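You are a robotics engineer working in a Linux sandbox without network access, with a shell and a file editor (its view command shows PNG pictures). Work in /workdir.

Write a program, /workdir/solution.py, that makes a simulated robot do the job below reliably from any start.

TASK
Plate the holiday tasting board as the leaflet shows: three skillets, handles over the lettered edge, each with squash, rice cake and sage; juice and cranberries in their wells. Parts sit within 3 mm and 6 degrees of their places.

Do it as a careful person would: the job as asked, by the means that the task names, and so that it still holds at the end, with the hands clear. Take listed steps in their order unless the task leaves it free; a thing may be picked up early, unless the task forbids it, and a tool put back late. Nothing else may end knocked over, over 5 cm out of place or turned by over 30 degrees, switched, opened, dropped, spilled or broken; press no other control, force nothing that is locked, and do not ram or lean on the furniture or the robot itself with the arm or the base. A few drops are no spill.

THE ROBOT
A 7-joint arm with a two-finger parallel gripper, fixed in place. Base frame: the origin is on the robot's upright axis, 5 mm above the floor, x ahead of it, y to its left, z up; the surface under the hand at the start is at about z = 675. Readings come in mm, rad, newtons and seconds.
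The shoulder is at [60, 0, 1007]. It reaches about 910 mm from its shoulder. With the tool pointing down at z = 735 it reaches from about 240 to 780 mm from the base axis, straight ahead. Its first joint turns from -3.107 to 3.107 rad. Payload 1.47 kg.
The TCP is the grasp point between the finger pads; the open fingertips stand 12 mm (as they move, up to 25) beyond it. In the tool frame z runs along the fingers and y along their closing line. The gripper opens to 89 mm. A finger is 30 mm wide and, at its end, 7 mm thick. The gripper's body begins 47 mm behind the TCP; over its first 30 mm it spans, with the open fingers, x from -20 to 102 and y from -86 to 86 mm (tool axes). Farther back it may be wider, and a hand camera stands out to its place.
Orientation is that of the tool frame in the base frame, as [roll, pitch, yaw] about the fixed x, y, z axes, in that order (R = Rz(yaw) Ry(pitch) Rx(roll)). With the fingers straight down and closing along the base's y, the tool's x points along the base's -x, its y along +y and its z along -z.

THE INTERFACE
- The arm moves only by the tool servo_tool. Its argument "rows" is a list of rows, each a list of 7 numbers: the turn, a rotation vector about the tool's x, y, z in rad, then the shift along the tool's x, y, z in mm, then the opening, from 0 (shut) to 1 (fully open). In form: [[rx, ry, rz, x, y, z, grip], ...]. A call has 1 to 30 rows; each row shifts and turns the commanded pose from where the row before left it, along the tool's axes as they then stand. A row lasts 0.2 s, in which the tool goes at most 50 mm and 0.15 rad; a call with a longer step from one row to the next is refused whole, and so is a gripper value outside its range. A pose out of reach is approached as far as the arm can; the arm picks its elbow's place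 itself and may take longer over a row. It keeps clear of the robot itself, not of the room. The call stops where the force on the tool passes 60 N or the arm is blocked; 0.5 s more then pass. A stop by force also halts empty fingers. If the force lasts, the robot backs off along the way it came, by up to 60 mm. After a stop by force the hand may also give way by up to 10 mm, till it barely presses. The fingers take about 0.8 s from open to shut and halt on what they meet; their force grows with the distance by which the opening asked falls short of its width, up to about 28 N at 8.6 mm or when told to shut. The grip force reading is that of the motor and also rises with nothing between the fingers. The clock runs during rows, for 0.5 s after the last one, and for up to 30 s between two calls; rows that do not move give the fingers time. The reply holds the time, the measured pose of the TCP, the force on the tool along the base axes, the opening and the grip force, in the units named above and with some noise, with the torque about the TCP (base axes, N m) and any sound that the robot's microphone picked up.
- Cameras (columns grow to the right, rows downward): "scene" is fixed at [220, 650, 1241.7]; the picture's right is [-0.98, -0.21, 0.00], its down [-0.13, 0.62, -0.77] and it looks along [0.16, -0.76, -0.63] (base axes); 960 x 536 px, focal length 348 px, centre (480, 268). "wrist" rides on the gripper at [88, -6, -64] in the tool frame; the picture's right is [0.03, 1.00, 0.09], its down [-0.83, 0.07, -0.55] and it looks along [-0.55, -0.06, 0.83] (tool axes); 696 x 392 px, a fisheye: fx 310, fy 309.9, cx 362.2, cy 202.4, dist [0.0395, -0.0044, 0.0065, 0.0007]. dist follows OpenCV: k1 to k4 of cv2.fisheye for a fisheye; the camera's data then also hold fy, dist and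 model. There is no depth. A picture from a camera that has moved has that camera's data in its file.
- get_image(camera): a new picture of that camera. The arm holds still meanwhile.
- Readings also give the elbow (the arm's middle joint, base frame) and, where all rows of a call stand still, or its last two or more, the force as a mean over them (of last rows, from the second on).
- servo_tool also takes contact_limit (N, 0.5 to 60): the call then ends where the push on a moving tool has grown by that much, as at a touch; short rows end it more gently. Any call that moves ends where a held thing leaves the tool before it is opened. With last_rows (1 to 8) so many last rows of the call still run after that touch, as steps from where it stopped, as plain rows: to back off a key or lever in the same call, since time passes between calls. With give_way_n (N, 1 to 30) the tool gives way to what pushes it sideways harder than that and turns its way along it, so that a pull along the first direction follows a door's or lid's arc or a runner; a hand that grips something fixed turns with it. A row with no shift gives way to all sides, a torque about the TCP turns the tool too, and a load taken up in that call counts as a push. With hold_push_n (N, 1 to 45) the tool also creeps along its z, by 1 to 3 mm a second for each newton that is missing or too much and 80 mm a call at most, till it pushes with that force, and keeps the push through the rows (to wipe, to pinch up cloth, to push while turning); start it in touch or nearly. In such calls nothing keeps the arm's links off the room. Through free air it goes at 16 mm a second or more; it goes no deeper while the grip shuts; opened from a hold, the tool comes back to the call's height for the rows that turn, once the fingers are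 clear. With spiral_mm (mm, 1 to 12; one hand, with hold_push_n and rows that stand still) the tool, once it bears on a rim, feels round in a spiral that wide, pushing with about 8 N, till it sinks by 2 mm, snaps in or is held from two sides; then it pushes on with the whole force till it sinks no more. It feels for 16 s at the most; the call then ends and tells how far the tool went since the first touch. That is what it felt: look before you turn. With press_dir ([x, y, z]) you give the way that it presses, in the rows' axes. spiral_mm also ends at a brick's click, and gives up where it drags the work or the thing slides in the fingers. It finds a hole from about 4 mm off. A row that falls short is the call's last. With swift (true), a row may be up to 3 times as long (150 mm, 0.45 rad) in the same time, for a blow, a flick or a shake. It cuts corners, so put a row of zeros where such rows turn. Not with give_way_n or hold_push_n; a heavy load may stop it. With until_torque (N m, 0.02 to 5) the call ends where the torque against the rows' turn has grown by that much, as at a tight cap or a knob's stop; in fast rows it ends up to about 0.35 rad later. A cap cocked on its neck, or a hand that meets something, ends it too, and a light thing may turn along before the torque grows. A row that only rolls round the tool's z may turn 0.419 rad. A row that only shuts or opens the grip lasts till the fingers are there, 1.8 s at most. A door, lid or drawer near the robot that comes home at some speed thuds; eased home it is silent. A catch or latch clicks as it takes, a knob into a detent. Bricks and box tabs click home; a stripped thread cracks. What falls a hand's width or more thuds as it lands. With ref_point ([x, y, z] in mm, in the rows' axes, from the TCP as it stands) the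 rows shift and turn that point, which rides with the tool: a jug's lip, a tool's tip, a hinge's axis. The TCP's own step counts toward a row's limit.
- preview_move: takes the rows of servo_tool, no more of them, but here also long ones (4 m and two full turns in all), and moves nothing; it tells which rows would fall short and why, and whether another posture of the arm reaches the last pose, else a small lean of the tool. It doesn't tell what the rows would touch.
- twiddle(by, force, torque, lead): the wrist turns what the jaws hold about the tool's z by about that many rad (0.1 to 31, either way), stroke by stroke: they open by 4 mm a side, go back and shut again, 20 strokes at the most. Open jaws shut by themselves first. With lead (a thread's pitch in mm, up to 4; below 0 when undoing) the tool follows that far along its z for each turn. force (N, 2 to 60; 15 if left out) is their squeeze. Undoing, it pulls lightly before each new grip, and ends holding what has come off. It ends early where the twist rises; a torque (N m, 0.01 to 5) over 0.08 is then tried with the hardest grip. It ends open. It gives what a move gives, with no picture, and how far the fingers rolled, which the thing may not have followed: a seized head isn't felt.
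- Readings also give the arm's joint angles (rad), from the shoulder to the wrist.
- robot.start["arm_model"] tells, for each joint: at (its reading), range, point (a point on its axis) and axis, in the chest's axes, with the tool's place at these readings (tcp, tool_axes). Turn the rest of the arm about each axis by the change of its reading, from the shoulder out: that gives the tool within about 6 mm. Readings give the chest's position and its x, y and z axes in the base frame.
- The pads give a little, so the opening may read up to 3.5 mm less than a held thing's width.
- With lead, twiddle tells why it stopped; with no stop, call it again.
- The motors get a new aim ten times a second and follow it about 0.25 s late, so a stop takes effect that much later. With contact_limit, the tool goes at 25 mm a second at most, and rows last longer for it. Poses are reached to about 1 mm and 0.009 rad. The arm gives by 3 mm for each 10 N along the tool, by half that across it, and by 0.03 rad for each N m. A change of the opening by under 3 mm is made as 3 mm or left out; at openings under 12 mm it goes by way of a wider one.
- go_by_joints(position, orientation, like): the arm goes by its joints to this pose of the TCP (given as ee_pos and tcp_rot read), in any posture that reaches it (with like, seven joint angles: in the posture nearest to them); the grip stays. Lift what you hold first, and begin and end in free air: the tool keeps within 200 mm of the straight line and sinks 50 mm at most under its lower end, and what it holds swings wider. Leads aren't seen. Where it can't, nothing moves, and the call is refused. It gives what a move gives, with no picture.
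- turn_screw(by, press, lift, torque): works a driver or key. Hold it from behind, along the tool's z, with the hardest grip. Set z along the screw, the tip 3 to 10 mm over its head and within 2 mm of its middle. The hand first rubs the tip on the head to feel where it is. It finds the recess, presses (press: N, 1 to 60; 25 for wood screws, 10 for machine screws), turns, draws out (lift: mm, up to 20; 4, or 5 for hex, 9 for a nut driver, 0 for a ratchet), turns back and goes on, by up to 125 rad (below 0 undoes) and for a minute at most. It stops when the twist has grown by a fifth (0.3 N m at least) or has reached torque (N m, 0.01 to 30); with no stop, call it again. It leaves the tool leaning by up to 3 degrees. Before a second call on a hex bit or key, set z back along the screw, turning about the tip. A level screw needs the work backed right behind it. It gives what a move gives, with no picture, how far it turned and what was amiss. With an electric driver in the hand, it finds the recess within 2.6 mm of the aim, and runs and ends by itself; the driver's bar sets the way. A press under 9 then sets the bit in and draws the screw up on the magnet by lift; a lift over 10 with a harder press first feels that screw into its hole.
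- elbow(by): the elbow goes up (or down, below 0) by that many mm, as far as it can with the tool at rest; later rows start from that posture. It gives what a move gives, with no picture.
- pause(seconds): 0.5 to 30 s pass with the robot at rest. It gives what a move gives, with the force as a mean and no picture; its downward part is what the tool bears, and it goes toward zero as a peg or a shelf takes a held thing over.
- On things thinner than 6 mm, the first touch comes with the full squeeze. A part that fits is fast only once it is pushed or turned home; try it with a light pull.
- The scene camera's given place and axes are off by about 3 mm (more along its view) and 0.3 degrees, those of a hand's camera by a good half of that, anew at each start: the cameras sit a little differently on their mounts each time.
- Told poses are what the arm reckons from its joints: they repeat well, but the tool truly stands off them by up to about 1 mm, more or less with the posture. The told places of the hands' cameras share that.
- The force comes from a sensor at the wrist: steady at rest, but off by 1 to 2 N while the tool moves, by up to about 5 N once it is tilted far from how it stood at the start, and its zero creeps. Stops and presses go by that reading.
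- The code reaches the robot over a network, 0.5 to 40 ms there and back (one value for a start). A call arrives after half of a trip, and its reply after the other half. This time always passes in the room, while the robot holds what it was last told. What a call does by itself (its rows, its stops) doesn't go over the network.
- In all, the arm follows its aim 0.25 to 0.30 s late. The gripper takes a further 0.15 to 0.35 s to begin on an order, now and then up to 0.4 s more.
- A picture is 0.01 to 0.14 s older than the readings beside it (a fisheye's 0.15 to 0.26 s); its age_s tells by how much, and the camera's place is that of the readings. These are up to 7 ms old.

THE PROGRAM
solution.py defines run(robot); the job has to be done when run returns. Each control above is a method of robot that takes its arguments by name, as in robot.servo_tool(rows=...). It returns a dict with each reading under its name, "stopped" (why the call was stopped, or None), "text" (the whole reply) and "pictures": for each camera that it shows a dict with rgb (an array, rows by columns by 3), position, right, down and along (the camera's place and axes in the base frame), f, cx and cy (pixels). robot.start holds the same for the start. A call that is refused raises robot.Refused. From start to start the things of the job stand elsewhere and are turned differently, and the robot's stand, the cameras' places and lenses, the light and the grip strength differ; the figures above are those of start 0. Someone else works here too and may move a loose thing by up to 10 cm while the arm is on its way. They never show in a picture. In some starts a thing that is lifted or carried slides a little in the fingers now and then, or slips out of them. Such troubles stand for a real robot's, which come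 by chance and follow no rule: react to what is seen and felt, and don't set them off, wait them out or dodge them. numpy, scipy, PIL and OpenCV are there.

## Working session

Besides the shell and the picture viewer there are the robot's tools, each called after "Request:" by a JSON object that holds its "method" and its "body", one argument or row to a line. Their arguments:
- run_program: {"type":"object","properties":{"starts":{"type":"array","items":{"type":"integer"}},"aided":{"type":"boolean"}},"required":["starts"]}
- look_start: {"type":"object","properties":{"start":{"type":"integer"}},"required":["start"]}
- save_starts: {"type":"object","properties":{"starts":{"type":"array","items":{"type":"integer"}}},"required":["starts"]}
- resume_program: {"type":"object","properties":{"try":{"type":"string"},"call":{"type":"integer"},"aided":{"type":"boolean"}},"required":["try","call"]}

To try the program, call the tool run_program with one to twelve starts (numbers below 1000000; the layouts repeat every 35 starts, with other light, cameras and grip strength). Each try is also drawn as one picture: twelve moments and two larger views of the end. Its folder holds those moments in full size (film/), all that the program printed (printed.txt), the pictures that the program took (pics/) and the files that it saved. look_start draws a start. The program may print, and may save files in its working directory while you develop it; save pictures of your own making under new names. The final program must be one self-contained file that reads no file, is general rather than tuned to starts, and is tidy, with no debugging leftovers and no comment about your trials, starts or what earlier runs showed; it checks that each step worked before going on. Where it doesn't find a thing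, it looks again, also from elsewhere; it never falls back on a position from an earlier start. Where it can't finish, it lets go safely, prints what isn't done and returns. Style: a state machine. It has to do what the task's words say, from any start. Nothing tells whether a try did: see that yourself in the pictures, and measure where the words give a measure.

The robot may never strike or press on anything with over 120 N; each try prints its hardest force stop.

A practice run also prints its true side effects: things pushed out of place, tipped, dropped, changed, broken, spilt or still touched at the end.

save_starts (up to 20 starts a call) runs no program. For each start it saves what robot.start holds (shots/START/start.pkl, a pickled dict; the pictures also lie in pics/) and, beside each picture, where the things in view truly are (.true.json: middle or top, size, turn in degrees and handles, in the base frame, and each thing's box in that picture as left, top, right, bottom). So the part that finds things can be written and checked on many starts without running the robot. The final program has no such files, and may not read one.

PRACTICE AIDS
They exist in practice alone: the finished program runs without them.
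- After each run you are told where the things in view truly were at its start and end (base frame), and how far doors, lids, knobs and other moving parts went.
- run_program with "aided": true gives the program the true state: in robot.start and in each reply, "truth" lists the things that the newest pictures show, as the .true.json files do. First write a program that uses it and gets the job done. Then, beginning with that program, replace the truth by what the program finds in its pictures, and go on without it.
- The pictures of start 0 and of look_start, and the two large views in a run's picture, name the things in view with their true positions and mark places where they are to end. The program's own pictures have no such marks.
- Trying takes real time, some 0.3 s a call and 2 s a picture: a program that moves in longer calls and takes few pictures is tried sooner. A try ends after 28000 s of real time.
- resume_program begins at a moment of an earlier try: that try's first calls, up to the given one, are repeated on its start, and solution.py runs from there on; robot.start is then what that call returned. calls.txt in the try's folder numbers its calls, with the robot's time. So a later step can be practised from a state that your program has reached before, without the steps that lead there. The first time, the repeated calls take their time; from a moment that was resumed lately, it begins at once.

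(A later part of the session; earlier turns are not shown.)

```bash
cd /workdir && sed -n 300,560p src/c_vision.py
```

```text
def find_moved_board(view, world):
    """The board's pose, if the view shows it within a hand's width of where it was."""
    patch = Patch([view], world.board.p, 360, 2.0)
    pose, outline = world.board, bare_board_outline(view, world, world.board.p, np.inf)
    for half, step, turns in ((132, 3.0, np.arange(-60, 61, 1.5)), (4, 1.0, np.arange(-2, 2.1, 0.5))):
        score, pose = patch.best_match(outline, square(pose.p, half, step).reshape(-1, 3),
                                       pose.yaw + np.radians(turns))
    return fit_outline(view, outline, pose)[0] if score > 0.35 else None


def calibrate(views, board, wide, height_known):
    """Fits the board's pose and size, and how the camera sits on its mount, to the board's edges.

    Also returns the median misfit in the view that fits worst.
    """
    unit = board_outline(1.0)
    stiffness = np.r_[0, 0, 1e3 * height_known, 0, 0, np.full(6, 0.1), 1, 1]

    def unpack(x):
        return (upright(board.p + x[:3] * [1, 1, not height_known], board.yaw + x[3] / 150),
                wide + x[4] / 150, Pose(x[5:8], Rotation.from_rotvec(x[8:11] / 500).as_matrix()))

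    def misfits(x):
        pose, size, mount = unpack(x)
        outline = scaled([unit], size).at(pose)
        growth = np.where(unit.changes.any(axis=1), x[11], x[12])
        return [misfit(view.told @ mount, outline, found, rays) - growth[found]
                for view, (found, rays) in zip(views, traces)]

    x = np.zeros(13)
    for reach in (8.0, 5.0, 3.0, 2.0, 1.5):
        pose, size, _ = unpack(x)
        traces = [trace(view, scaled([unit], size).at(pose), reach) for view in views]
        x = least_squares(lambda x: np.concatenate(misfits(x) + [stiffness * x]), x,
                          loss="cauchy", f_scale=reach / 5).x
        for view in views:
            view.pose = view.told @ unpack(x)[2]
    return (*unpack(x), max(np.median(np.abs(np.r_[values, 9.0])) for values in misfits(x)))


def whiteness(colour):
    return colour @ np.float32([1, -3, -3])


def paper_edges(views, centre):
    """Lines beyond this point with wood before them and white behind: (score, pose, length)."""
    patch = Patch(views, centre + 5 * UP, 560, 4.0)
    white = np.where(patch.seen, whiteness(patch.colour), np.nan)
    points = square(0 * UP, 500, 4.0)[:, 140:235]
    matches = []
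    for yaw in azimuth(centre) + np.radians(np.arange(-75, 76, 1.5)):
        turned = upright(centre, yaw) @ points
        values = patch.lookup(white, turned)
        steps = np.nan_to_num(np.tanh(np.maximum(values[:, 4:] - values[:, :-4], 0) / 0.5))
        for cells in range(86, 124, 3):
            kernel = np.r_[-np.ones(12), np.ones(cells), -np.ones(12)] / cells
            scores = ndimage.correlate1d(steps, kernel, axis=0, mode="constant")
            best, rows = scores.max(axis=0), scores.argmax(axis=0)
            matches += [(best[column], upright(turned[rows[column], column + 2], yaw), 4.0 * cells)
                        for column in np.flatnonzero(best == ndimage.maximum_filter1d(best, 21))]
    return sorted(matches, key=lambda match: -match[0])


def find_leaflet(views, world):
    """Its pose and width: over its lower edge the views agree on what the sloping face shows."""
    face = grid(np.linspace(0.05, 0.7, 40), np.linspace(-0.47, 0.47, 90), [0]).reshape(90, 40, 3)
    face = face @ [[LEAFLET_DEPTH, 0, LEAFLET_HEIGHT], [0, 1, 0], [0, 0, 0]]

    def agreement(points):
        grain, clear = zip(*[view.sample(points, view.grain, view.clear) for view in views])
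        return pair_sum(grain) / (pair_sum(clear) + 500)

    matches = []
    for score, pose, width in paper_edges(views, world.board.at_height(world.table).p):
        if len(matches) < 10 and all(abs((other.inverse() @ pose.p)[0]) > 25
                                     or abs(wrap(other.yaw - pose.yaw)) > 0.3 for _, other, _ in matches):
            score += max(agreement(pose @ (width * face - [nearer, 0, 0])) for nearer in (0, 3, 6, 9))
            matches.append((score, pose, width))
    return max(matches, key=lambda match: match[0])[1:]


def looks_like(kind, patch, pose, scale):
    """Whether the colours at this pose, and round it, are those of such a part."""
    def colours(points):
        return patch.lookup(patch.colour, pose @ (scale[2 if kind.standing else 0] * points))

    if kind.standing is BOTTLE:
        cap, juice = (np.median(colours([x, 0, 0] + 3 * circle(8)), axis=0) for x in (37, 17))
        return cap[1] < -0.1 and juice[1] > cap[1] + 0.3 and juice[2] > 0.35
    if kind is SAGE:
        inside = np.vstack([radius * circle(4) for radius in (10, 12, 14, 16)])
    elif kind is POT:
        inside = (POT_WINDOW + kind.radius) / 2 * circle(24)
    else:
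        inside = np.vstack([share * kind.profile[-1][0] * circle(16) for share in (0.4, 0.6, 0.8)])
    colour = np.median(colours(inside), axis=0)
    _, red, yellow = colour
    contrast = colour - colours(((kind.standing or kind).radius + 7) * circle(32))
    if kind is SKILLET:
        return abs(red) < 0.21 and yellow < 0.16 and np.percentile(contrast[:, 0], 35) < -0.2
    if kind is SQUASH:
        return red > -0.03 and red + 0.4 * yellow > 0.25 and np.median(contrast @ [0, 1, 1]) > 0.25
    if RICE in (kind, kind.standing):
        return -0.04 < red < 0.38 and 0.1 < yellow < 0.8 and np.median(norm(contrast * CHANNEL_WEIGHTS)) > 0.15
    if kind is SAGE:
        return -0.3 < red < 0.08 and yellow > 0.04 and np.median(contrast @ [0, -2, 1]) > 0.1
    if kind is POT:
        return red < 0.25 and yellow < 0.3 and np.median(whiteness(contrast)) > 0.2
    return red < -0.08 and yellow > 0.1 and np.median(contrast[:, 1]) < -0.2


def find_parts(views, kind, scale, foot, half, step, sure=np.inf):
    """Parts of this kind that stand near the point foot and as high: (score, pose), best first.

    An outline whose score is over sure counts whatever its colours, which glare can wash out.
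    """
    outline = part_outline(kind, scale)
    face = outline.points[:, 2].mean()
    patch = Patch(views, foot + face * UP, half, step)
    if kind is SAGE or kind.standing:
        shapes = [outline.at(upright(0 * UP, yaw)) for yaw in np.arange(0, kind.period, 0.15)]
    else:
        shapes = [ring_outline(0 * UP, kind.radius * scale[0]) if kind is SKILLET else outline]
    yaws = np.arange(0, kind.period or 0.01, np.radians(2))
    found = []
    for point in patch.peaks(np.max([patch.response(shape) for shape in shapes], axis=0), 0.4, 60):
        score, pose = patch.best_match(outline, square(point, step, step).reshape(-1, 3), yaws)
        if span(pose.p) < FARTHEST and (score > sure or looks_like(kind, patch, pose, scale)):
            found.append((score, pose.at_height(foot[2])))
    return sorted(found, key=lambda match: -match[0])


def measure_part(view, kind, scale, pose, stacked=False, faintest=FAINT_EDGE):
    """The exact pose of a part that is roughly at this one, and how well its outline fits."""
    fits, slanting = [], apart(view.pose, pose) > (view.pose.p - pose.p)[2]
    for turn in (0, np.pi / 2) if kind is SAGE else (0,):
        guess = pose @ upright(0 * UP, turn)
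        outline = part_outline(kind, scale, guess.inverse() @ view.pose.p,
                               LESS_BLUE if stacked and kind is RICE else ANY_CHANGE)
        fits.append(fit_outline(view, outline, guess, uneven=1.0 * (slanting or kind in (SQUASH, RICE)),
                                faintest=faintest))
    return max(fits, key=lambda fit: fit[1])


def triangulate(views, kind, scale, pose):
    """The pose of a part whose height is only roughly known: where the views' sights of it cross."""
    face = part_outline(kind, scale).points[:, 2].mean() * UP
    pull, total = 1e-3 * np.eye(3), 1e-3 * (pose.p + face)
    for view in views:
        if apart(view.pose, pose) < 1.3 * (view.pose.p - pose.p - face)[2]:
            seen, share = measure_part(view, kind, scale, pose)
            sight = seen.p + face - view.pose.p
            across = (np.eye(3) - np.outer(sight, sight) / (sight @ sight)) * (share > 0.55)
            pull, total = pull + across, total + across @ view.pose.p
    return Pose(np.linalg.solve(pull, total) - face, pose.R)


def measure_tall(views, board, wide):
    """The height factor of the things, from how far the bottles' caps stand over the board."""
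    def bottles(tall):
        return tall, find_parts(views, BOTTLE, np.array([wide, wide, tall]),
                                board.p - BOARD_THICKNESS * tall * UP, 760, 2.0)[:3]

    tall, found = max((bottles(tall) for tall in np.arange(0.84, 1.2, 0.04)),
                      key=lambda option: sum(score for score, _ in option[1]) - abs(option[0] - 1) / 1e3)
    scale = np.array([wide, wide, tall])
    rises = [triangulate(views, BOTTLE, scale, triangulate(views, BOTTLE, scale, pose)).p[2] - pose.p[2]
             for _, pose in found]
    return tall + np.median(rises or [0.0]) / (BOTTLE.height - 6 - BOARD_THICKNESS)


def is_grainy(view, points):
    """Tells a rice cake's face from a squash's, which is smoother and yellower."""
    light, _, yellow = view.sample(points[None], view.colour)[0][0].T
    return np.median(np.abs(np.diff(light))) > 0.05 * np.median(yellow)


def find_stray(views, world, part, near, half, spacing):
    """The kind and rough pose in which a lost part is seen, on the table or on top of anything."""
    standing = part.kind.standing or part.kind
    beneath = STACK[:STACK.index(standing)] if standing.food else []
    others = [other for other in world.parts if not (other is part or other.lost or other.kind in beneath)]
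    covers = [covered(view, world, others, 1.0) for view in views]

    def is_another(kind, pose):
        points = pose @ (part_outline(kind, world.scale).points * [0.7, 0.7, 1])
        shown = [(view, cover) for view, cover in zip(views, covers) if view.shows(points).mean() > 0.5]
        return (any(view.sample(points[None], cover)[0].mean() > 0.7 for view, cover in shown)
                or standing is RICE and not any(is_grainy(view, points) for view, _ in shown))

    levels = [(standing, height) for height in np.arange(world.table + 1, world.board.p[2] + 38, spacing)]
    if standing in FALLEN:
        levels += [(FALLEN[standing], height) for height in (world.ground(standing), world.board.p[2])]
    matches = []
    for kind, height in levels:
        for score, pose in find_parts(views, kind, world.scale, near.at_height(height).p, half, 2.0):
            rise = height - min(world.supports(kind, pose.p))
            score -= apart(pose, near) / 4000 + max(0.0, rise) / 250
            if score > 0.4 and -spacing < rise < (8 if kind.standing else 35) and not is_another(kind, pose):
                matches.append((score, kind, pose))
    return max(matches, key=lambda match: match[0])[1:] if matches else None


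def measure_stray(views, world, kind, pose):
    """The exact pose of a part from several close views: level, unless it plainly lies otherwise."""
    middle = Pose(part_outline(kind, world.scale).points.mean(axis=0))

    def fit(start, lean, free):
        def moved(x):
            return start @ middle @ Pose(x[:3], Rotation.from_rotvec(x[3:6] / 25).as_matrix()) @ middle.inverse()

        def misfits(x):
            return np.concatenate([misfit(view.pose, outline.at(moved(x * free)), *traced) - x[6]
                                   for view, outline, traced in zip(views, outlines, traces)])

        x = np.r_[0 * UP, 25 * lean, 0]
        for softness in (2.0, 1.0, 0.7):
            outlines = [part_outline(kind, world.scale, moved(x).inverse() @ view.pose.p) for view in views]
            traces = [trace(view, outline.at(moved(x)), 5.0, PLAIN_EDGE / 2)
                      for view, outline in zip(views, outlines)]
            x = free * least_squares(lambda x: np.r_[misfits(x), 0.1 * x, x[6]], x,
                                     loss="soft_l1", f_scale=softness).x
        return np.exp(-misfits(x) ** 2 / 2).sum(), moved(x)

    level = [fit(pose.at_height(z), 0 * UP, [1, 1, 0, 0, 0, 1, 1]) for z in world.supports(kind, pose.p)]
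    aslant = [] if kind.standing or kind is BOTTLE else [fit(pose, lean, 1) for lean in [0 * UP, *0.35 * circle(4)]]
    global DBG; DBG=[(round(s),round(q.p[2],1),round(np.degrees(q.tilt))) for s,q in level+sorted(aslant,key=lambda f:-f[0])[:2]]
    return max([(1.1 * score, found) for score, found in level] + aslant, key=lambda option: option[0])[1]


def swung(skillet_tool, angle):
    """How a skillet moves, in its own frame, when it swings down by this angle in the fingers."""
    pads = skillet_tool @ [-10, 0, tip_length(18) - 6]
    axis = np.cross(pads, UP)
    return Pose(pads, Rotation.from_rotvec(angle * axis / norm(axis)).as_matrix()) @ Pose(-pads)


def measure_held_skillet(view, scale, hand, tool):
    """The tool's true pose in the frame of a skillet that may have slid or sagged; None if unseen."""
    pose = hand @ tool.inverse()
    outline = part_outline(SKILLET, scale, pose.inverse() @ view.pose.p)
    fits = [fit_outline(view, outline, pose @ swung(tool, angle), faintest=PLAIN_EDGE,
                        true_size=True, turn=partial(swung, tool))
            for angle in np.radians([0, 4, 8, 12, 16])]
    pose, share = max(fits, key=lambda fit: fit[1])
    return pose.inverse() @ hand if share > 0.45 else None
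```

```bash
cd /workdir && cat src/d_plan.py
```

```text
# ---------------------------------------------------------------------------------- planning

PAD_HALF_WIDTH = 15.0


@lru_cache
def finger_points(opening):
    """Points on both fingers, in the tool frame."""
    inner, tip = opening / 2, tip_length(opening)
    across = np.linspace(-PAD_HALF_WIDTH, PAD_HALF_WIDTH, 5)
    one = np.vstack([grid(across, [inner, inner + 7], [tip, tip - 8]),
                     grid(across, [inner, inner + 12], [tip - 17, tip - 28]),
                     grid(across[::2], [inner + 18], [tip - 40])])
    return np.vstack([one, one * [1, -1, 1]])


@lru_cache
def body_points(opening):
    """Points on the finger links, the gripper's body, the camera and the wrist."""
    inner, tip = opening / 2, tip_length(opening)
    link = np.vstack([grid([-20, 0, 20], [inner + 30], [tip - 53]),
                      grid([-20, 0, 20], [inner + 42, max(inner + 42, 68)], [-47])])
    ring = circle(24)
    return np.vstack([link, link * [1, -1, 1],
                      grid(np.linspace(-20, 20, 4), np.linspace(-40, 40, 7), [-47]),
                      grid(np.linspace(30, 106, 7), np.linspace(-28, 28, 5), [-47]),
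                      grid([110], np.linspace(-28, 28, 5), [-75, -100]),
                      ring * [40, 54, 0] - [0, 0, 72], ring * [44, 54, 0] - [0, 0, 110],
                      ring * 50 - [0, 0, 160], ring * 55 - [0, 0, 220], ring * 60 - [0, 0, 290]])


def hand_points(opening):
    return np.vstack([finger_points(opening), body_points(opening)])


def hand_shapes(opening):
    """The pieces of the hand that its camera sees, each as a set of points."""
    inner, tip = opening / 2, tip_length(opening)
    across = [-PAD_HALF_WIDTH, PAD_HALF_WIDTH + 1]
    knuckle = grid(across, [inner, inner + 19], [tip - 42])
    pad = np.vstack([grid(across, [inner, inner + 8], [tip + 1]),
                     grid(across, [inner + 13], [tip - 15]), knuckle])
    link = np.vstack([knuckle, grid([-20, 20], [inner + 34], [tip - 53]),
                      grid([-20, 20], [0.4 * inner, inner + 44], [-47]),
                      grid([-20, 20], [0, 70], [-75])])
    palm = grid([-22, 26], [-45, 0, 45], [-50, -75])
    return [pad, link, pad * [1, -1, 1], link * [1, -1, 1], palm]


@dataclass
class Hold:
    """One way to hold a part."""
    tool: Pose    # the tool in the part's frame
    width: float  # expected width between the pads
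    gap: float    # how much wider the fingers stand as they come
    cost: float
    slack: float = 10.0  # how much wider they stand as they go
    drop: float = 0.0    # how far over its seat on the board the part is let go
    hinged: bool = False  # the part can swing down between the pads
    rights: bool = False  # it serves to stand a fallen bottle up


def pad_hold(point, yaw, pitch, width, gap, cost=0.0, **release):
    """The pads close on the upright line through point and reach down to its height."""
    R = tool_pose([0, 0, 0], yaw, pitch).R
    corner = -PAD_HALF_WIDTH * np.sign(pitch)
    on_line = R @ [corner * min(abs(pitch) / 0.7, 0.85), 0, tip_length(width)]
    lowest = R @ [corner, 0, tip_length(width)]
    tool = Pose(point - np.array([on_line[0], on_line[1], lowest[2]]), R)
    return Hold(tool, width, gap, cost + 4 * abs(pitch) + 6 * pitch ** 2, **release)


def handle_hold(world, pitch):
    """The handle holds level only between pads that reach deep, and as near the pan as they can.

    The camera stands over the pan, toward which a positive pitch points the fingers. Their tips
    just clear the board's edge.
    """
    ahead, rise = PAD_HALF_WIDTH * np.cos(pitch), PAD_HALF_WIDTH * abs(np.sin(pitch))
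    distance = 45.5 * world.wide + ahead + max(0.0, -20 * np.tan(pitch))
    over_edge = (BOARD_HALF[1] + SKILLET_WELLS[0][1] + 1) * world.wide - distance
    height = rise + 2.0
    if pitch >= 0:
        height = max(height, -SKILLET.seat * world.tall + 0.8 + max(0.0, over_edge) * np.tan(pitch))
    R = tool_pose(0 * UP, np.pi / 2, pitch).R
    width = 17.3 * world.wide
    return Hold(Pose([0, -distance, height] - tip_length(width) * R[:, 2], R), width, 16,
                4 * abs(pitch - 0.1) + 6 * pitch ** 2 + 25 * world.handles_slip, hinged=True)


def rim_hold(world, side, angle):
    """The pads pinch the skillet's leaning wall, and let go before the outer one meets the board."""
    lean, width, slack = np.arctan(0.81 * world.wide / world.tall), 5.5, 5.0
    R = tool_pose(0 * UP, angle + side * np.pi / 2, 0, side * lean).R
    tool = Pose(world.scale * (32.0 * heading(angle) + 12.5 * UP) - tip_length(width) * R[:, 2], R)
    drop = 1.0 - SKILLET.seat * world.tall - (tool @ finger_points(width + slack))[:, 2].min()
    return Hold(tool, width, 9, 10.0 * (not world.handles_slip), slack, drop)


def fallen_holds(world, kind):
    """Holds to stand a fallen thing up; failing those, to lay it where that can be done."""
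    width, pitches = (39.5, (0.7, 0.8, 0.9)) if kind.standing is RICE else (31.5, (0.35, 0.45, 0.55))
    width *= world.wide
    axis, depth = Pose(width / 2 * UP), width / 2 - 12
    found = [pad_hold(depth * UP, 0, -pitch, width, 16, -6 * pitch, rights=True) for pitch in pitches]
    for yaw, pitch, roll in product((0, np.pi), (0.0, 0.3, 0.6, 0.9), (0.0, -0.33, 0.33)):
        hold = pad_hold((depth + 15 * abs(roll)) * UP, yaw, pitch, width, 9, 12 + 8 * abs(roll), slack=7)
        hold.tool = axis @ Pose(R=about("x", roll)) @ axis.inverse() @ hold.tool
        found.append(hold)
    return found


def holds(world, part):
    kind, wide, tall = part.kind, world.wide, world.tall
    over_rim = (TRAY_RIM - TRAY_FLOOR) * tall + 1.5
    if kind is SKILLET:
        return ([handle_hold(world, pitch) for pitch in np.arange(-2, 10) / 10]
                + [rim_hold(world, side, angle) for angle in np.radians(np.arange(-45, 226, 15))
                   for side in (1, -1)])
    if kind.standing:
        return fallen_holds(world, kind)
    if kind is SQUASH:
        # Beside a squash, the skillet's wall leaves room for the fingertips only near the top.
        over_wall = 12.7 * tall
        in_skillet = any(norm(part.pose.p - world.place(kind, well).p) < 12 for well in range(len(kind.wells)))
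        height, gap = (over_wall, 3.5) if in_skillet else (max(over_rim, 16 * tall - 6), 9)
        return [pad_hold(height * UP, 0, pitch, 48.1 * wide, gap, 10 * pitch,
                         slack=2.8, drop=max(0.0, over_wall - height))
                for pitch in np.arange(0, 0.61, 0.1)]
    if kind is RICE:
        return [pad_hold((over_rim + 0.5) * UP, 0, pitch, 39.5 * wide, 10, slack=13)
                for pitch in np.arange(0, 0.73, 0.12)]
    if kind is SAGE:
        return [pad_hold(over_rim * UP, np.pi / 4 + skew, pitch,
                         wide * np.hypot(10.3 * np.cos(skew), 15.1 * np.sin(skew)), 12, 6 * abs(skew))
                for skew in np.radians(np.arange(-75, 91, 15)) for pitch in np.arange(0, 0.73, 0.12)]
    if kind is POT:
        return [pad_hold(18 * tall * UP, 0, pitch, 50.5 * wide, 12)
                for pitch in np.arange(0, 1.06, 0.15)]
    return [pad_hold(73 * tall * UP, 0, pitch, 19.3 * wide, 16) for pitch in np.arange(0, 1.06, 0.15)]


def same_poses(kind, pose):
    """All poses in which the part looks as it does in this one."""
    turns = np.arange(0, 2 * np.pi - 1e-6, kind.period or np.pi / 12)
    return [pose @ upright([0, 0, 0], turn) for turn in turns]


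def approach(pose, distance):
    """The pose from which the fingers go straight in: from above, in the plane of the pads."""
    closing = pose.R[:, 1]
    way = UP - (UP @ closing) * closing
    return pose.shifted(distance * way / norm(way))


def posture_cost(pose, headroom=0.0):
    """How awkward the pose is for the arm; infinite if it is out of reach."""
    spare = min(spare_reach(pose), spare_reach(pose.shifted(headroom * UP)))
    twist = abs(tool_angles(pose)[0])
    wrist = wrist_centre(pose)
    cramp = min(norm(wrist[:2]), norm(wrist) - 55, span(pose @ [105, 0, -60]))
    if spare < 0 or twist > 3.3 or cramp < 105 or pose.tilt < np.radians(108):
        return np.inf
    return (2 * max(0, 1 - spare / 30) + 20 * max(0, twist - 2.6) ** 2 + 0.1 * twist
            + 3 * max(0, 1 - (cramp - 105) / 100))


def grasp_cost(pose, opening, obstacles):
    cost = posture_cost(pose, headroom=45)
    if not np.isfinite(cost):
        return cost
    aside, above = obstacles.gaps(pose @ finger_points(opening))
    finger_room = aside[above < 0.5].min(initial=50)
    body_room = obstacles.clearance(pose @ body_points(opening))
    if finger_room < 1 or body_room < 2:
        return np.inf
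    return cost + 8 * max(0, 1 - finger_room / 10) ** 2 + 8 * max(0, 1 - body_room / 25) ** 2


@dataclass
class Plan:
    hold: Hold
    pick: Pose  # of the tool
    put: Pose
    well: int   # None if the part is only set aside
    cost: float


def free_places(world, part, kind):
    """Poses from which the part, as a thing of this kind, would be easy to take."""
    spots = world.tray_spots if kind.food else world.table_spots
    obstacles = world.obstacles(without=part)
    points = part_points(world, kind) * [1.2, 1.2, 1] + 6 * UP
    easy = min(holds(world, Part(kind, Pose())), key=lambda hold: hold.cost)
    poses = [upright((a + b) / 2, part.pose.yaw + turn)
             for a, b in combinations_with_replacement(spots, 2) for turn in np.arange(12) * np.pi / 6]
    return [pose for pose in poses if 330 < span(pose.p) < 620 and obstacles.clearance(pose @ points) > 4
            and grasp_cost(pose @ easy.tool, easy.width + easy.gap, obstacles) < 2]


def targets(world, part, well):
    """Poses of the part at that well, or else at free places."""
    if well is not None:
        return same_poses(part.kind, world.goal(part.kind, well))
    standing = free_places(world, part, part.kind.standing) if part.kind.standing else []
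    return free_places(world, part, part.kind) + [pose @ world.stood_up(part.kind) for pose in standing]


def put_costs(hold, poses, obstacles):
    """The cost and the tool's pose for each of the part's poses that the hold allows."""
    puts = [(pose @ hold.tool).shifted(hold.drop * UP) for pose in poses if (pose.tilt > 1) == hold.rights]
    costs = [grasp_cost(put, hold.width + hold.slack, obstacles) for put in puts]
    return [(cost, put) for cost, put in zip(costs, puts) if np.isfinite(cost)]


def best_plan(world, part, well):
    """The easiest way to bring the part to that well, or aside; None if there is none."""
    obstacles, poses = world.obstacles(without=part), targets(world, part, well)
    best = None
    for hold in sorted(holds(world, part), key=lambda hold: hold.cost):
        if best is not None and hold.cost > best.cost:
            break
        picks = [pose @ hold.tool for pose in same_poses(part.kind, part.pose)]
        picks = [(grasp_cost(pick, hold.width + hold.gap, obstacles) + failure_cost(part, pick), pick)
                 for pick in picks]
        picks = [(cost, pick) for cost, pick in picks if np.isfinite(cost)]
        for put_cost, put in put_costs(hold, poses, obstacles) if picks else []:
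            for pick_cost, pick in picks:
                cost = hold.cost + put_cost + pick_cost + 0.15 * abs(wrap(put.yaw - pick.yaw))
                if best is None or cost < best.cost:
                    best = Plan(hold, pick, put, well, cost)
    return best


def failure_cost(part, pick):
    return sum(6.0 for failed in part.failed_grasps
               if norm(failed.p - pick.p) < 25 and np.abs(failed.R - pick.R).max() < 0.3)


def route(start, goal, points, obstacles, margin=14.0):
    """Waypoints round the base from start to goal, as low as the things in the way allow."""
    a, b = (np.array([span(pose.p), azimuth(pose.p), pose.p[2], *tool_angles(pose)])
            for pose in (start, goal))
    d = b - a
    travel = np.hypot(d[0], d[1] * max(a[0], b[0]))
    count = int(max(travel / 42, (abs(d[1] + d[3]) + norm(d[4:])) / 0.14)) + 1

    def waypoint(t, z):
        distance, angle, _, yaw, pitch, roll = a + t * d
        pose = tool_pose(polar(distance, angle, z), angle + yaw, pitch, roll)
        for _ in range(60):
            if spare_reach(pose) >= (0 if 0 < t < 1 else -4):
                break
            pose = pose.shifted(-5 * heading(angle))
        return pose

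    steps = np.linspace(0, 1, count + 1)
    heights = a[2] + steps * d[2]
    if travel > 2 or count > 1:
        for _ in range(2):
            lifts = [obstacles.lift_needed(waypoint(t, z) @ points, 18.0, margin)
                     for t, z in zip(steps, heights)]
            heights = np.maximum(heights, ndimage.maximum_filter1d(heights + lifts, 3))
    return [waypoint(t, z) for t, z in zip(steps, heights)] + [goal]


CAMERA_IN_TOOL = np.array([88.0, 0.0, -67.0])
SIGHT_IN_TOOL = np.array([-np.sin(0.33), 0.0, np.cos(0.33)])  # passes well clear of the fingers


def viewpoint(point, distance, yaw, points, obstacles):
    """A tool pose that shows the point from about that distance and yaw, from above if it can."""
    found = []
    for turn in np.radians(np.arange(-150, 181, 30)):
        for pitch in (0.3, 0.1, 0.45, 0.6, 0.8, 1.0):
            for farther in (0, 35, 70, 130):
                R = tool_pose([0, 0, 0], yaw + turn, pitch).R
                pose = Pose(point - R @ (CAMERA_IN_TOOL + (distance + farther) * SIGHT_IN_TOOL), R)
                cost = 0.5 * posture_cost(pose) + 1.5 * abs(turn) + 4 * abs(pitch - 0.3) + farther / 40
                if np.isfinite(cost):
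                    found.append((cost, pose))
    for _, pose in sorted(found, key=lambda option: option[0]):
        if obstacles.clearance(pose @ points) > 20:
            return pose
    raise Setback("there is no place to look from")
```

```bash
cd /workdir && sed -n 1,330p src/e_job.py
```

```text
# --------------------------------------------------------------------------------------- job

SWEEP_STEP, SWEEP_LIMIT = np.radians(15), np.radians(105)
FAR_STATIONS, NEAR_STATIONS = [(530, 0.75)], [(410, 0.42), (320, 0.2)]  # distance and pitch
ANGLE_TOLERANCE = np.radians(3.5)
LIMIT, ANGLE_LIMIT = 2.8, np.radians(5)
MOST_TRIES, MOST_SETBACKS = 10, 40


class State(Enum):
    SURVEY = auto()
    CALIBRATE = auto()
    TAKE_STOCK = auto()
    CHOOSE = auto()
    LOOK = auto()
    SEARCH = auto()
    LOCATE = auto()
    GRASP = auto()
    CARRY = auto()
    FIND_BOARD = auto()
    SET_DOWN = auto()
    SET_ASIDE = auto()
    CHECK = auto()
    INSPECT = auto()
    DONE = auto()


class Job:
    """The state machine: each state is the method of its name, and returns the next state."""

    def __init__(self, robot):
        self.robot = robot
        self.arm = Arm(robot)
        self.world = World()
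        self.home = self.arm.pose
        self.world.table = self.home.p[2] - 200
        self.mount = Pose()    # how the camera sits off its told pose
        self.sweep_views = {}
        self.sweeps = 0
        self.part = None       # the part in work, with its well and plan
        self.well = None
        self.plan = None
        self.board_in_doubt = False
        self.board_just_found = False
        self.inspections = 0
        self.setbacks = 0

    def run(self):
        state = State.SURVEY
        while state is not State.DONE and self.setbacks < MOST_SETBACKS:
            try:
                state = getattr(self, state.name.lower())()
            except (Setback, self.robot.Refused) as setback:
                print(f"{state.name}: {setback}")
                state = self.recover(state)
        self.finish()

    # ---- moving and looking

    @property
    def holding(self):
        return self.part is not None and self.part.held

    def carried_points(self):
        """The hand and what it holds, in the tool frame."""
        tool, held = self.plan.hold.tool, part_points(self.world, self.part.kind)
        angles = (0.7, 1.4) if self.part.dangles else ()
        held = np.vstack([held] + [swung(tool, angle) @ held for angle in angles])
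        return np.vstack([hand_points(self.arm.opening), tool.inverse() @ held])

    def rest_pose(self, angle):
        return tool_pose(polar(450, angle, self.world.table + 260), angle, 0.2)

    def travel(self, goal, settle=0):
        """Takes the empty hand to the goal."""
        arm, obstacles = self.arm, self.world.obstacles()
        points = hand_points(arm.asked_opening)
        way = route(arm.aim, goal, points, obstacles)
        if arm.twisted and norm(goal.p - arm.aim.p) > 200 or not arm.can_reach(way):
            clear = polar(min(span(arm.aim.p), 490), azimuth(arm.aim.p), self.world.table + 230)
            arm.move(route(arm.aim, Pose(clear, arm.aim.R), points, obstacles))
            arm.raise_elbow(self.rest_pose(azimuth(goal.p)))
            way = route(arm.aim, goal, points, obstacles)
        if not arm.move(way, settle=settle):
            raise Setback(f"the hand did not get there: {arm.stopped}")

    def picture(self, of_held=False):
        hidden = hand_shapes(self.arm.opening)
        if self.holding and not of_held:
            hidden += [self.plan.hold.tool.inverse() @ (1.1 * shape)
                       for shape in part_shapes(self.world, self.part.kind)]
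        return View(self.robot.get_image(camera="wrist")["pictures"]["wrist"], self.mount,
                    [self.arm.pose @ points for points in hidden])

    def look_at(self, point, distance, yaw):
        points = np.vstack([hand_points(self.arm.asked_opening), hand_points(FULL_OPENING)])
        self.travel(viewpoint(point, distance, yaw, points, self.world.obstacles()), settle=2)
        if self.arm.asked_opening < FULL_OPENING:
            self.arm.set_opening(FULL_OPENING)
        return self.picture()

    def look_at_part(self, kind, pose, yaw):
        return self.look_at(self.world.middle(kind, pose), 180 if kind.food else 230, yaw)

    def sweep(self, middle, half_angle):
        """Adds views on a zigzag round the base, and returns them all.

        A sweep that starts afresh looks from far where the one before looked from near.
        """
        self.sweeps += not self.sweep_views
        ends = np.clip(middle + np.radians([-half_angle, half_angle]), -SWEEP_LIMIT, SWEEP_LIMIT)
        low, high = np.rint(ends / SWEEP_STEP).astype(int)
        stations = [(step * SWEEP_STEP, *station) for step in range(low, high + 1)
                    for station in (FAR_STATIONS if (step + self.sweeps) % 2 else NEAR_STATIONS)]
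        if azimuth(self.arm.pose.p) > middle:
            stations.reverse()
        self.arm.set_opening(FULL_OPENING)
        for angle, distance, pitch in [station for station in stations if station not in self.sweep_views]:
            try:
                self.travel(tool_pose(polar(distance, angle, self.world.table + 230), angle, pitch), settle=2)
                self.sweep_views[angle, distance, pitch] = self.picture()
            except Setback as setback:
                print(f"A view is left out: {setback}")
        return list(self.sweep_views.values())

    # ---- finding out what is where

    def survey(self):
        world, angle = self.world, azimuth(self.home.p)
        world.table, world.board = self.home.p[2] - 230, None
        self.sweep_views = {}
        self.arm.raise_elbow(self.rest_pose(angle))
        for half_angle in (45, 75, 120):
            views = self.sweep(angle, half_angle)
            table = find_table(views)
            score, board, wide = find_board(views, polar(300, angle, table + 20), 760,
                                            np.arange(0.86, 1.22, 0.02))
            if score > 0.4:
                world.table, world.board, world.wide = table, board, wide
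                return State.CALIBRATE
        raise Setback("the board is not to be seen")

    def calibrate(self):
        world = self.world
        views = [view for view in self.sweep(azimuth(world.board.p), 55)
                 if view.shows(world.board @ board_outline(world.wide).points).mean() > 0.5
                 and norm((view.pose.p - world.board.p)[:2]) < 250]
        views += [self.look_at(world.board.p, 300, azimuth(world.board.p) + turn) for turn in (-2, 0, 2)]
        world.board, world.wide, self.mount, worst = calibrate(views, world.board, world.wide, False)
        if worst > 0.6:
            raise Setback("the views of the board do not agree")
        between_wells = world.board @ (world.wide * np.array([48.0, 22.0, 0.0]))
        height = self.feel_height(between_wells, 30)
        if height is None:
            raise Setback("the board is not felt where it was seen")
        board = world.board.at_height(height)
        world.board, world.wide, self.mount, _ = calibrate(views, board, world.wide, True)
        for view in self.sweep_views.values():
            view.pose = view.told @ self.mount
        return State.TAKE_STOCK

    def feel_height(self, spot, margin):
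        """The height of a surface near this spot, by a light touch; None if nothing is felt."""
        arm = self.arm
        arm.set_opening(18.0)
        yaw = azimuth(spot) + wrap(self.world.board.yaw - azimuth(spot), np.pi)
        touching = tool_pose(spot + tip_length(arm.opening) * UP, yaw)
        self.travel(touching.shifted(margin * UP), settle=1)
        for step, back in ((1.5, 3.0), (0.6, 60.0)):
            touched = not arm.move([touching.shifted(-margin / 2 * UP)], step=step, touch=2)
            height = arm.pose.p[2]
            arm.move([touching.at_height(height + back)], settle=1)
        return height - tip_length(arm.opening) if touched else None

    def take_stock(self):
        world = self.world
        for half_angle in (55, 85, 110):
            views = self.sweep(azimuth(world.board.p), half_angle)
            world.tall = measure_tall(views, world.board, world.wide)
            world.table = world.board.p[2] - BOARD_THICKNESS * world.tall
            world.leaflet, world.leaflet_width = find_leaflet(views, world)
            self.list_parts(views)
            if len(world.parts) == sum(len(kind.wells) for kind in KINDS):
                break
            self.sweep_views = {}
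        world.tray_spots = [part.pose.p for part in world.parts if part.kind.food]
        world.table_spots = [part.pose.p for part in world.parts if not part.kind.food]
        world.parts += [Part(kind, Pose(SHOULDER), lost=True)
                        for kind in KINDS for _ in kind.wells[len(world.of_kind(kind)):]]
        return State.CHOOSE

    def list_parts(self, views):
        """The best matches have the first claim to a spot; the food lies together on the tray."""
        world, matches = self.world, []
        for kind in KINDS:
            ground = world.board.at_height(world.ground(kind)).p
            matches += [(score, kind, pose)
                        for score, pose in find_parts(views, kind, world.scale, ground, 760, 2.0)]
        world.parts = []
        for score, kind, pose in sorted(matches, key=lambda match: -match[0]):
            food = [apart(part.pose, pose) for part in world.parts if part.kind.food and kind.food]
            if (score > 0.55 and len(world.of_kind(kind)) < len(kind.wells)
                    and min(food, default=0) < 230
                    and world.obstacles().clearance(pose @ np.array([10 * UP])) > 5):
                world.parts.append(Part(kind, pose))

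    def choose(self):
        """Clears what lies astray, then takes up the first open place in the leaflet's order."""
        if self.board_in_doubt:
            return State.FIND_BOARD
        strays = [(part, None) for part in self.world.parts if self.world.is_astray(part)]
        places = [self.tasks(kind, well) for kind in KINDS for well in range(len(kind.wells))]
        for tasks in [strays] + places:
            tasks = [task for task in tasks if task[0].tries < MOST_TRIES]
            if tasks:
                self.part, self.well = min(tasks, key=lambda task: self.effort(*task))
                return State.SEARCH if self.part.lost else State.LOOK
        self.part = None
        return State.INSPECT

    def tasks(self, kind, well):
        """The moves, as (part, well), of which any one is the next step toward filling this place."""
        world = self.world
        layers = STACK if kind in STACK else [kind]
        below, above = layers[:layers.index(kind)], layers[layers.index(kind) + 1:]
        if world.is_filled(kind, well) or not all(world.is_filled(k, well) for k in below):
            return []
        on_top = [world.at_well(k, well) for k in above if world.at_well(k, well)]
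        if on_top:
            return [(on_top[-1], None)]
        if world.at_well(kind, well):
            return [(world.at_well(kind, well), well)]
        return [(part, well) for part in world.of_kind(kind) if part.well is None]

    def effort(self, part, well):
        if part.lost:
            return 200
        plan = best_plan(self.world, part, well)
        return (100 if plan is None else plan.cost) + span(part.pose.p) / 500 + 2 * part.tries

    def make_plan(self):
        """Straight to the well if that is easy enough, else by way of a free place."""
        direct = None if self.well is None else best_plan(self.world, self.part, self.well)
        if direct is not None and direct.cost < 12:
            return direct
        aside = best_plan(self.world, self.part, None)
        return aside if direct is None or aside is not None and aside.cost + 6 < direct.cost else direct

    def look(self):
        """Measures the part from close by, and notes what else has been moved."""
        part = self.part
        part.tries += 1
        plan = self.make_plan()
        expected = part.pose
        view = self.look_at_part(part.kind, expected, plan.pick.yaw if plan else azimuth(expected.p))
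        self.note_moved_parts(view)
        if apart(part.pose, expected) > 25:
            return State.LOOK
        if not self.measure(view, part, 25):
            return State.SEARCH
        self.plan = self.make_plan()
        if self.plan is None:
            raise Setback(f"there is no way to take the {part.kind.name}")
        return State.GRASP

    def measure(self, view, part, within):
        """Updates the part's pose, if the view shows it that near to where it is thought to be."""
        scale = self.world.scale
        for _, pose in find_parts([view], part.kind, scale, part.pose.p, within + 110, 1.0, sure=0.8):
            if apart(pose, part.pose) < within:
                guess = part.pose if part.pose.tilt > 0.01 else pose
                pose, share = measure_part(view, part.kind, scale, guess, part.well is not None)
                if share > 0.45:
                    part.pose = pose
                    return True
        return False

    def note_moved_parts(self, view):
        world = self.world
        for kind in KINDS:
            loose = [part for part in world.of_kind(kind) if part.well is None and not world.is_astray(part)]
            if not loose:
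                continue
            ground = view.pose.at_height(world.ground(kind)).p
            found = find_parts([view], kind, world.scale, ground, 260, 1.5)
            for score, pose in found:
                missing = [part for part in loose if apart(part.pose, pose) < 130 and not part.lost
                           and all(apart(part.pose, seen) > 10 for _, seen in found)]
                if (score > 0.72 and missing and not world.over_board(pose.p)
                        and all(apart(part.pose, pose) > 10 for part in world.parts)):
                    min(missing, key=lambda part: apart(part.pose, pose)).pose = pose

    def search(self):
        """Looks for the part round where it was last, then all over the table."""
        world, part = self.world, self.part
        print(f"SEARCH: looking for the {part.kind.name}")
        part.well, part.placed, part.lost = None, False, True
        angle = azimuth(part.pose.p)
        last = polar(np.clip(span(part.pose.p), 300, 700), angle, world.table)
        views = [self.look_at(last + side * heading(angle + np.pi / 2), 320, angle) for side in (-70, 70)]
        found = find_stray(views, world, part, part.pose, 280, 7)
        if found is None:
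            self.sweep_views = {}
            found = find_stray(self.sweep(azimuth(world.board.p), 85), world, part, world.board, 760, 11)
        if found is None:
            part.tries += 3
            return State.CHOOSE
        part.kind, part.pose = found
        part.lost = False
        return State.LOCATE

    def locate(self):
        """Measures a part that has been found again from three sides, for its height and slant."""
        world, part = self.world, self.part
        angle, middle = azimuth(part.pose.p), world.middle(part.kind, part.pose)
        views = [self.look_at(middle + 85 * heading(angle + turn), 220, angle) for turn in (-1.6, 0, 1.6)]
        part.kind, pose = find_stray(views, world, part, part.pose, 110, 3) or (part.kind, part.pose)
        part.pose = measure_stray(views, world, part.kind, pose)
        return State.CHOOSE

    def find_board(self):
        """Measures anew where the board is: the mean of three views in a row that agree."""
        world, agreeing = self.world, 0
        for earlier_looks, turn in enumerate((-2, 0, 2, 1, -1, -2, 0, 2)):
            view = self.look_at(world.board.p, 330, azimuth(world.board.p) + turn)
            seen = measure_board(view, world, world.board.p, np.inf)
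            agreeing = 0 if seen is None else agreeing + 1
            if agreeing:
```

```bash
cd /workdir && sed -n 330,600p src/e_job.py; cat dev/t30.py
```

```text
            if agreeing:
                step = world.board.inverse() @ seen
                world.move_board(world.board @ upright(step.p / agreeing, step.yaw / agreeing), {})
            elif earlier_looks:
                world.move_board(find_moved_board(view, world) or world.board, {})
            if agreeing == 3:
                self.board_in_doubt, self.board_just_found = False, True
                return State.CHOOSE
        raise Setback("the board is not to be found")

    def look_at_well(self, part, yaw):
        """A view of a part at its well, brought into line with the board's edges round about."""
        world, well = self.world, part.kind.wells[part.well]
        for board_found_anew in (False, True):
            view = self.look_at_part(part.kind, part.pose, yaw)
            seen = measure_board(view, world, part.pose.p, 140)
            known = world.well_shifts.get(well, 0.0)
            change = (seen or world.board) @ world.board.inverse() @ part.pose.p - part.pose.p - known
            if board_found_anew or seen is not None and norm(change) < 1.6:
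                world.move_board(world.board, {**world.well_shifts, well: known + change / 2})
                view.pose = view.pose.shifted(-change / 2)
                return view
            self.find_board()

    # ---- handling a part

    def grasp(self):
        arm, part, hold, pick = self.arm, self.part, self.plan.hold, self.plan.pick
        arm.set_opening(hold.width + hold.gap)
        self.travel(approach(pick, 32), settle=2)
        if not self.still_there(part):
            raise Setback(f"the {part.kind.name} is not under the fingers")
        part.failed_grasps.append(pick)
        arm.move([pick], step=5, touch=4, settle=1)
        if norm(arm.pose.p - pick.p) > (5.0 if self.world.is_astray(part) else 2.5):
            raise Setback(f"the fingers met something on their way to the {part.kind.name}")
        miss = Pose((pick.inverse() @ arm.pose.p) * [1, 0, 1])
        hold.tool, self.plan.put = hold.tool @ miss, self.plan.put @ miss
        arm.grip(hold.width - part.kind.pinch)
        if not arm.gripping or abs(arm.opening - hold.width) > 6:
            arm.set_opening(max(arm.opening, hold.width) + hold.gap)
            raise Setback(f"the fingers did not get hold of the {part.kind.name}")
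        part.held, part.well, part.placed = True, None, False
        if not arm.move([approach(pick, 25)], step=12, settle=2):
            raise Setback(f"the {part.kind.name} was not lifted: {arm.stopped}")
        if hold.hinged and not self.stays_level():
            self.world.handles_slip = True
            arm.move([pick], step=3, touch=6)
            self.let_go(part.pose.p[2], None)
            raise Setback("the skillet does not stay level when held by its handle")
        part.failed_grasps.pop()
        return State.CARRY

    def still_there(self, part):
        """A last look from close by, unless a look from above has since overruled one here."""
        if part.missed_at is not None and apart(part.missed_at, part.pose) < 4:
            return True
        pose, share = measure_part(self.picture(), part.kind, self.world.scale, part.pose,
                                   faintest=PLAIN_EDGE)
        there = share > 0.4 and apart(pose, part.pose) < max(4.0, part.kind.radius / 7)
        part.missed_at = None if there else part.pose
        return there

    def hold_as_seen(self):
        view = self.picture(of_held=True)
        return measure_held_skillet(view, self.world.scale, self.arm.pose, self.plan.hold.tool)

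    def stays_level(self):
        """Once the handles are known to slip, they are a last resort, and some sag is put up with."""
        tool = self.hold_as_seen()
        return tool is not None and (self.world.handles_slip
                                     or (self.plan.hold.tool @ tool.inverse()).tilt < np.radians(4))

    def carry(self):
        """Takes the part over its place; a skillet, which can swing down, is watched on the way."""
        arm, part, plan, hold = self.arm, self.part, self.plan, self.plan.hold
        way = route(arm.aim, self.hover_pose(), self.carried_points(), self.world.obstacles(without=part),
                    margin=24.0 if hold.hinged else 14.0)
        watched, tool = hold.hinged and not part.dangles, hold.tool
        for leg in np.array_split(way, len(way) // 5 + 1 if watched else 1):
            if not arm.move(list(leg), step=30, settle=2) or not arm.gripping:
                raise Setback(f"the {part.kind.name} did not get there: {arm.stopped}")
            if watched and (tool := self.hold_as_seen()) is None:
                part.dangles = self.world.handles_slip = True
                raise Setback("the skillet has swung down in the fingers")
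        if plan.well is not None and not self.board_just_found:
            self.board_in_doubt = measure_board(self.picture(), self.world, plan.put.p, np.inf) is None
            if self.board_in_doubt:
                raise Setback("the board is not where it was")
        levelled = plan.put @ hold.tool.inverse() @ tool
        if watched and spare_reach(levelled) > 0:
            plan.put, hold.tool = levelled, tool
            arm.move([self.hover_pose()], step=12)
        return State.SET_DOWN

    def hover_pose(self):
        lowest = self.laying_down()[0] if self.part.dangles else self.plan.put
        return lowest.shifted((28 if self.part.kind is SKILLET else 24) * UP)

    def laying_down(self):
        """The tool's arc that rolls a dangling skillet over its far edge onto its foot."""
        put, tool = self.plan.put, self.plan.hold.tool
        points, edge = part_points(self.world, SKILLET), self.world.scale * [0, 38, 10]
        swings = [swung(tool, angle) for angle in np.radians(np.arange(80, 0, -8))]
        steps = [(edge - swing @ edge) * [1, 1, 0] - (swing @ points)[:, 2].min() * UP for swing in swings]
        return [put.shifted(put.R @ tool.R.T @ step) for step in steps]

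    def set_aside(self):
        """Plans a free place for the held part."""
        world, plan = self.world, self.plan
        puts = put_costs(plan.hold, targets(world, self.part, None), world.obstacles(without=self.part))
        plan.well = None
        _, plan.put = min(puts or [(0.0, plan.pick)],
                          key=lambda put: put[0] + 0.15 * abs(wrap(put[1].yaw - self.arm.pose.yaw)))
        return State.CARRY

    def set_down(self):
        part, plan = self.part, self.plan
        if part.dangles:
            self.arm.move(self.laying_down(), step=5, touch=15)
        height = self.lower(plan.put)
        depth = -part.kind.seat * self.world.tall - plan.hold.drop
        if plan.well is not None and not part.kind.food and height > depth / 2:
            self.feel_for_well(height, depth)
        elif height > (30 if plan.well is None else 8):
            self.board_in_doubt |= plan.well is not None
            raise Setback(f"something is in the way of the {part.kind.name}")
        if plan.hold.rights:
            part.kind, plan.hold.tool = part.kind.standing, self.world.stood_up(part.kind) @ plan.hold.tool
        self.let_go((plan.put @ plan.hold.tool.inverse()).p[2] - plan.hold.drop, plan.well)
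        return State.CHOOSE if plan.well is None else State.CHECK

    def let_go(self, height, well):
        arm, part, hold = self.arm, self.part, self.plan.hold
        rested = arm.pose @ hold.tool.inverse()
        arm.set_opening(arm.opening + hold.slack)
        part.pose = upright(rested.p, rested.yaw).at_height(height)
        part.held, part.dangles, part.well = False, False, well
        arm.move([approach(arm.aim, max(30.0, part.kind.height * self.world.tall + 35 - hold.tool.p[2]))],
                 step=12)

    def lower(self, put):
        """Lowers the held part till it touches; returns how far over put the tool then is."""
        arm, kind, hold = self.arm, self.part.kind, self.plan.hold
        step, touch = (0.8, 1.5) if kind.pinch < 5 else (1.5, 3.0)
        beyond = hold.drop + 10 if self.plan.well is None else 0 if hold.drop else 4
        if arm.move([put.shifted(12 * UP)], step=5, touch=3, settle=1):
            for attempt in range(4):
                if attempt:
                    arm.move([put.at_height(arm.pose.p[2] + 3)], settle=1)
                arm.move([put.shifted(-beyond * UP)], step=step, touch=touch)
                if apart(arm.pose, put) < 0.65:
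                    break
        if not arm.gripping and arm.pose.p[2] - put.p[2] > 4:
            raise Setback(f"the {kind.name} is no longer in the fingers")
        return arm.pose.p[2] - put.p[2]

    def feel_for_well(self, first_height, depth):
        """The part touched early: it bears on the well's rim, or has slid down in the fingers."""
        arm, put = self.arm, self.plan.put

        def feel(offset):
            arm.move([arm.aim.at_height(put.p[2] + 22), put.shifted(offset + 22 * UP)], step=12)
            return self.lower(put.shifted(offset))

        pattern = [*2.2 * circle(4), *upright(0 * UP, np.pi / 4) @ (3.5 * circle(4)), *5.5 * circle(8)]
        offsets, heights = [0 * UP], [first_height]
        while pattern and len(offsets) < 20:
            dips = np.maximum(max(heights) - np.array(heights) - 0.8, 0)
            deepest = dips @ offsets / max(dips.sum(), 1e-6)
            offsets.append(deepest if norm(deepest - offsets).min() > 0.6 else pattern.pop(0))
            heights.append(feel(offsets[-1]))
            seated = max(0.4 * depth, max(heights) - 0.6 * depth)
            best = np.argmin(heights)
            if heights[best] < seated <= heights[-1]:
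                heights[best] = feel(offsets[best])
            if heights[best] < seated:
                return
        self.board_in_doubt = True
        raise Setback(f"the {self.part.kind.name} does not go into its well")

    def check(self):
        """Measures how the part sits; a touch on a skillet's floor tells whether it is right down."""
        world, part = self.world, self.part
        seated = True
        if part.kind is SKILLET:
            floor = world.place(SQUASH, part.well).p
            seated = abs((self.feel_height(floor, 30) or np.inf) - floor[2]) < 2
        seen = self.measure(self.look_at_well(part, self.arm.pose.yaw), part, 12)
        self.board_just_found = False
        if not seen:
            return State.SEARCH
        distance, angle = world.error(part)
        if part.tries < 4:
            part.placed = seated and distance < part.kind.tolerance and angle < ANGLE_TOLERANCE
        else:
            part.placed = seated and distance < LIMIT and angle < ANGLE_LIMIT
        return State.CHOOSE

    def inspect(self):
        """Looks once more at every place, since a later step may have disturbed it."""
        world = self.world
        self.inspections += 1
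        if self.inspections > 3 or not any(part.placed for part in world.parts):
            return State.DONE
        self.find_board()
        for layers in (STACK, [POT], [BOTTLE]):
            for well in range(len(layers[0].wells)):
                parts = [world.at_well(kind, well) for kind in layers if world.is_filled(kind, well)]
                if not parts:
                    continue
                self.part = parts[-1]
                view = self.look_at_well(self.part, azimuth(self.part.pose.p))
                if not self.measure(view, self.part, 12):
                    return State.SEARCH
                for part in parts:
                    pose, share = measure_part(view, part.kind, world.scale, part.pose, stacked=True)
                    if share > 0.55:
                        part.pose = pose
                    distance, angle = world.error(part)
                    part.placed = distance < LIMIT and angle < ANGLE_LIMIT
                if not all(part.placed for part in parts):
                    return State.CHOOSE
        return State.DONE

    # ---- when a step fails, and at the end

    def recover(self, failed):
        arm, part = self.arm, self.part
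        self.setbacks += 1 if self.world.parts else MOST_SETBACKS / 4
        lost = self.holding and not arm.gripping
        if lost:
            fallen = arm.pose @ self.plan.hold.tool.inverse()
            part.held = part.dangles = False
            part.pose = upright(fallen.p, fallen.yaw).at_height(self.world.ground(part.kind))
            arm.set_opening(self.plan.hold.width + self.plan.hold.slack)
        self.rise()
        if not self.world.parts:
            return State.SURVEY
        if lost or self.holding:
            return State.SEARCH if lost else State.SET_ASIDE
        return State.LOCATE if failed is State.GRASP and self.world.is_astray(part) else State.CHOOSE

    def rise(self):
        lift = self.world.table + (110 if self.holding else 170) - self.arm.aim.p[2]
        self.arm.move([self.arm.aim.shifted(np.clip(lift, 10, 60) * UP)], step=12)

    def finish(self):
        arm, world = self.arm, self.world
        if self.holding:
            arm.move([arm.aim.at_height(world.table)], step=3, touch=3)
            arm.set_opening(arm.opening + 10)
            self.part.held = False
            self.rise()
        try:
            self.travel(self.rest_pose(azimuth(arm.pose.p)))
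        except (Setback, self.robot.Refused) as setback:
            print(f"The hand is not at its rest: {setback}")
        undone = [f"{kind.name} {well + 1}" for kind in KINDS for well in range(len(kind.wells))
                  if not world.is_filled(kind, well)]
        print("Not done: " + ", ".join(undone) if undone else "The board is plated.")


def run(robot):
    Job(robot).run()
"""replay of searches"""
from lib import *
import os
def cmp(W,part,kind,pose,T):
    m=pose@(W.scale*[0,-21.8 if kind is SKILLET else 0,kind.height/2])
    L=[t for t in T if NAMES[kind] in t['name']]
    known=[W.middle(q.kind,q.pose) for q in W.parts if q is not part and NAMES[q.kind]==NAMES[kind]]
    L=[t for t in L if all(norm(np.array(t['centre'])-k)>8 for k in known)] or L
    t=min(L,key=lambda t:norm(t['centre']-m)); return t['centre']-m,t['tilt']
for pat in sys.argv[1:]:
  for d in sorted(glob.glob(f'/workdir/runs/{pat}*')):
    run=os.path.basename(d); S=load(run)
    for i,s in enumerate(S):
        if s['tag'] in('search','locate') and S[i-1]['tag']!=s['tag'] and S[i+1]['tag']==s['tag']:
            n=2 if s['tag']=='search' else 3
            W,_=state(s); V=[state(x)[1] for x in S[i:i+n]]; p=W.parts[s['part']]; t0=time.time()
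            if p.kind is POT: continue
            r=find_stray(V,W,p,p.pose,*((280,7) if n==2 else (110,3)))
            if r is None: print(run,i,s['tag'],p.kind.name,'NONE',*cmp(W,p,p.kind,p.pose,S[i+1]['truth'])); continue
            k,q=r
            if n==3: q=measure_stray(V,W,k,q)
            e,tilt=cmp(W,p,k,q,S[i+1]['truth'])
            bad=norm(e)>(9 if n==2 else 3.5) or (tilt>70)!=bool(k.standing) or n==3 and not k.standing and abs(tilt-np.degrees(q.tilt))>7
            if bad or n==3 and 5<tilt<70: print(run,i,s['tag'],k.name,e,tilt,round(np.degrees(q.tilt)),'BAD'*int(bad),sys.modules['lib'].DBG if n==3 else '','%.1fs'%(time.time()-t0),flush=True)
```

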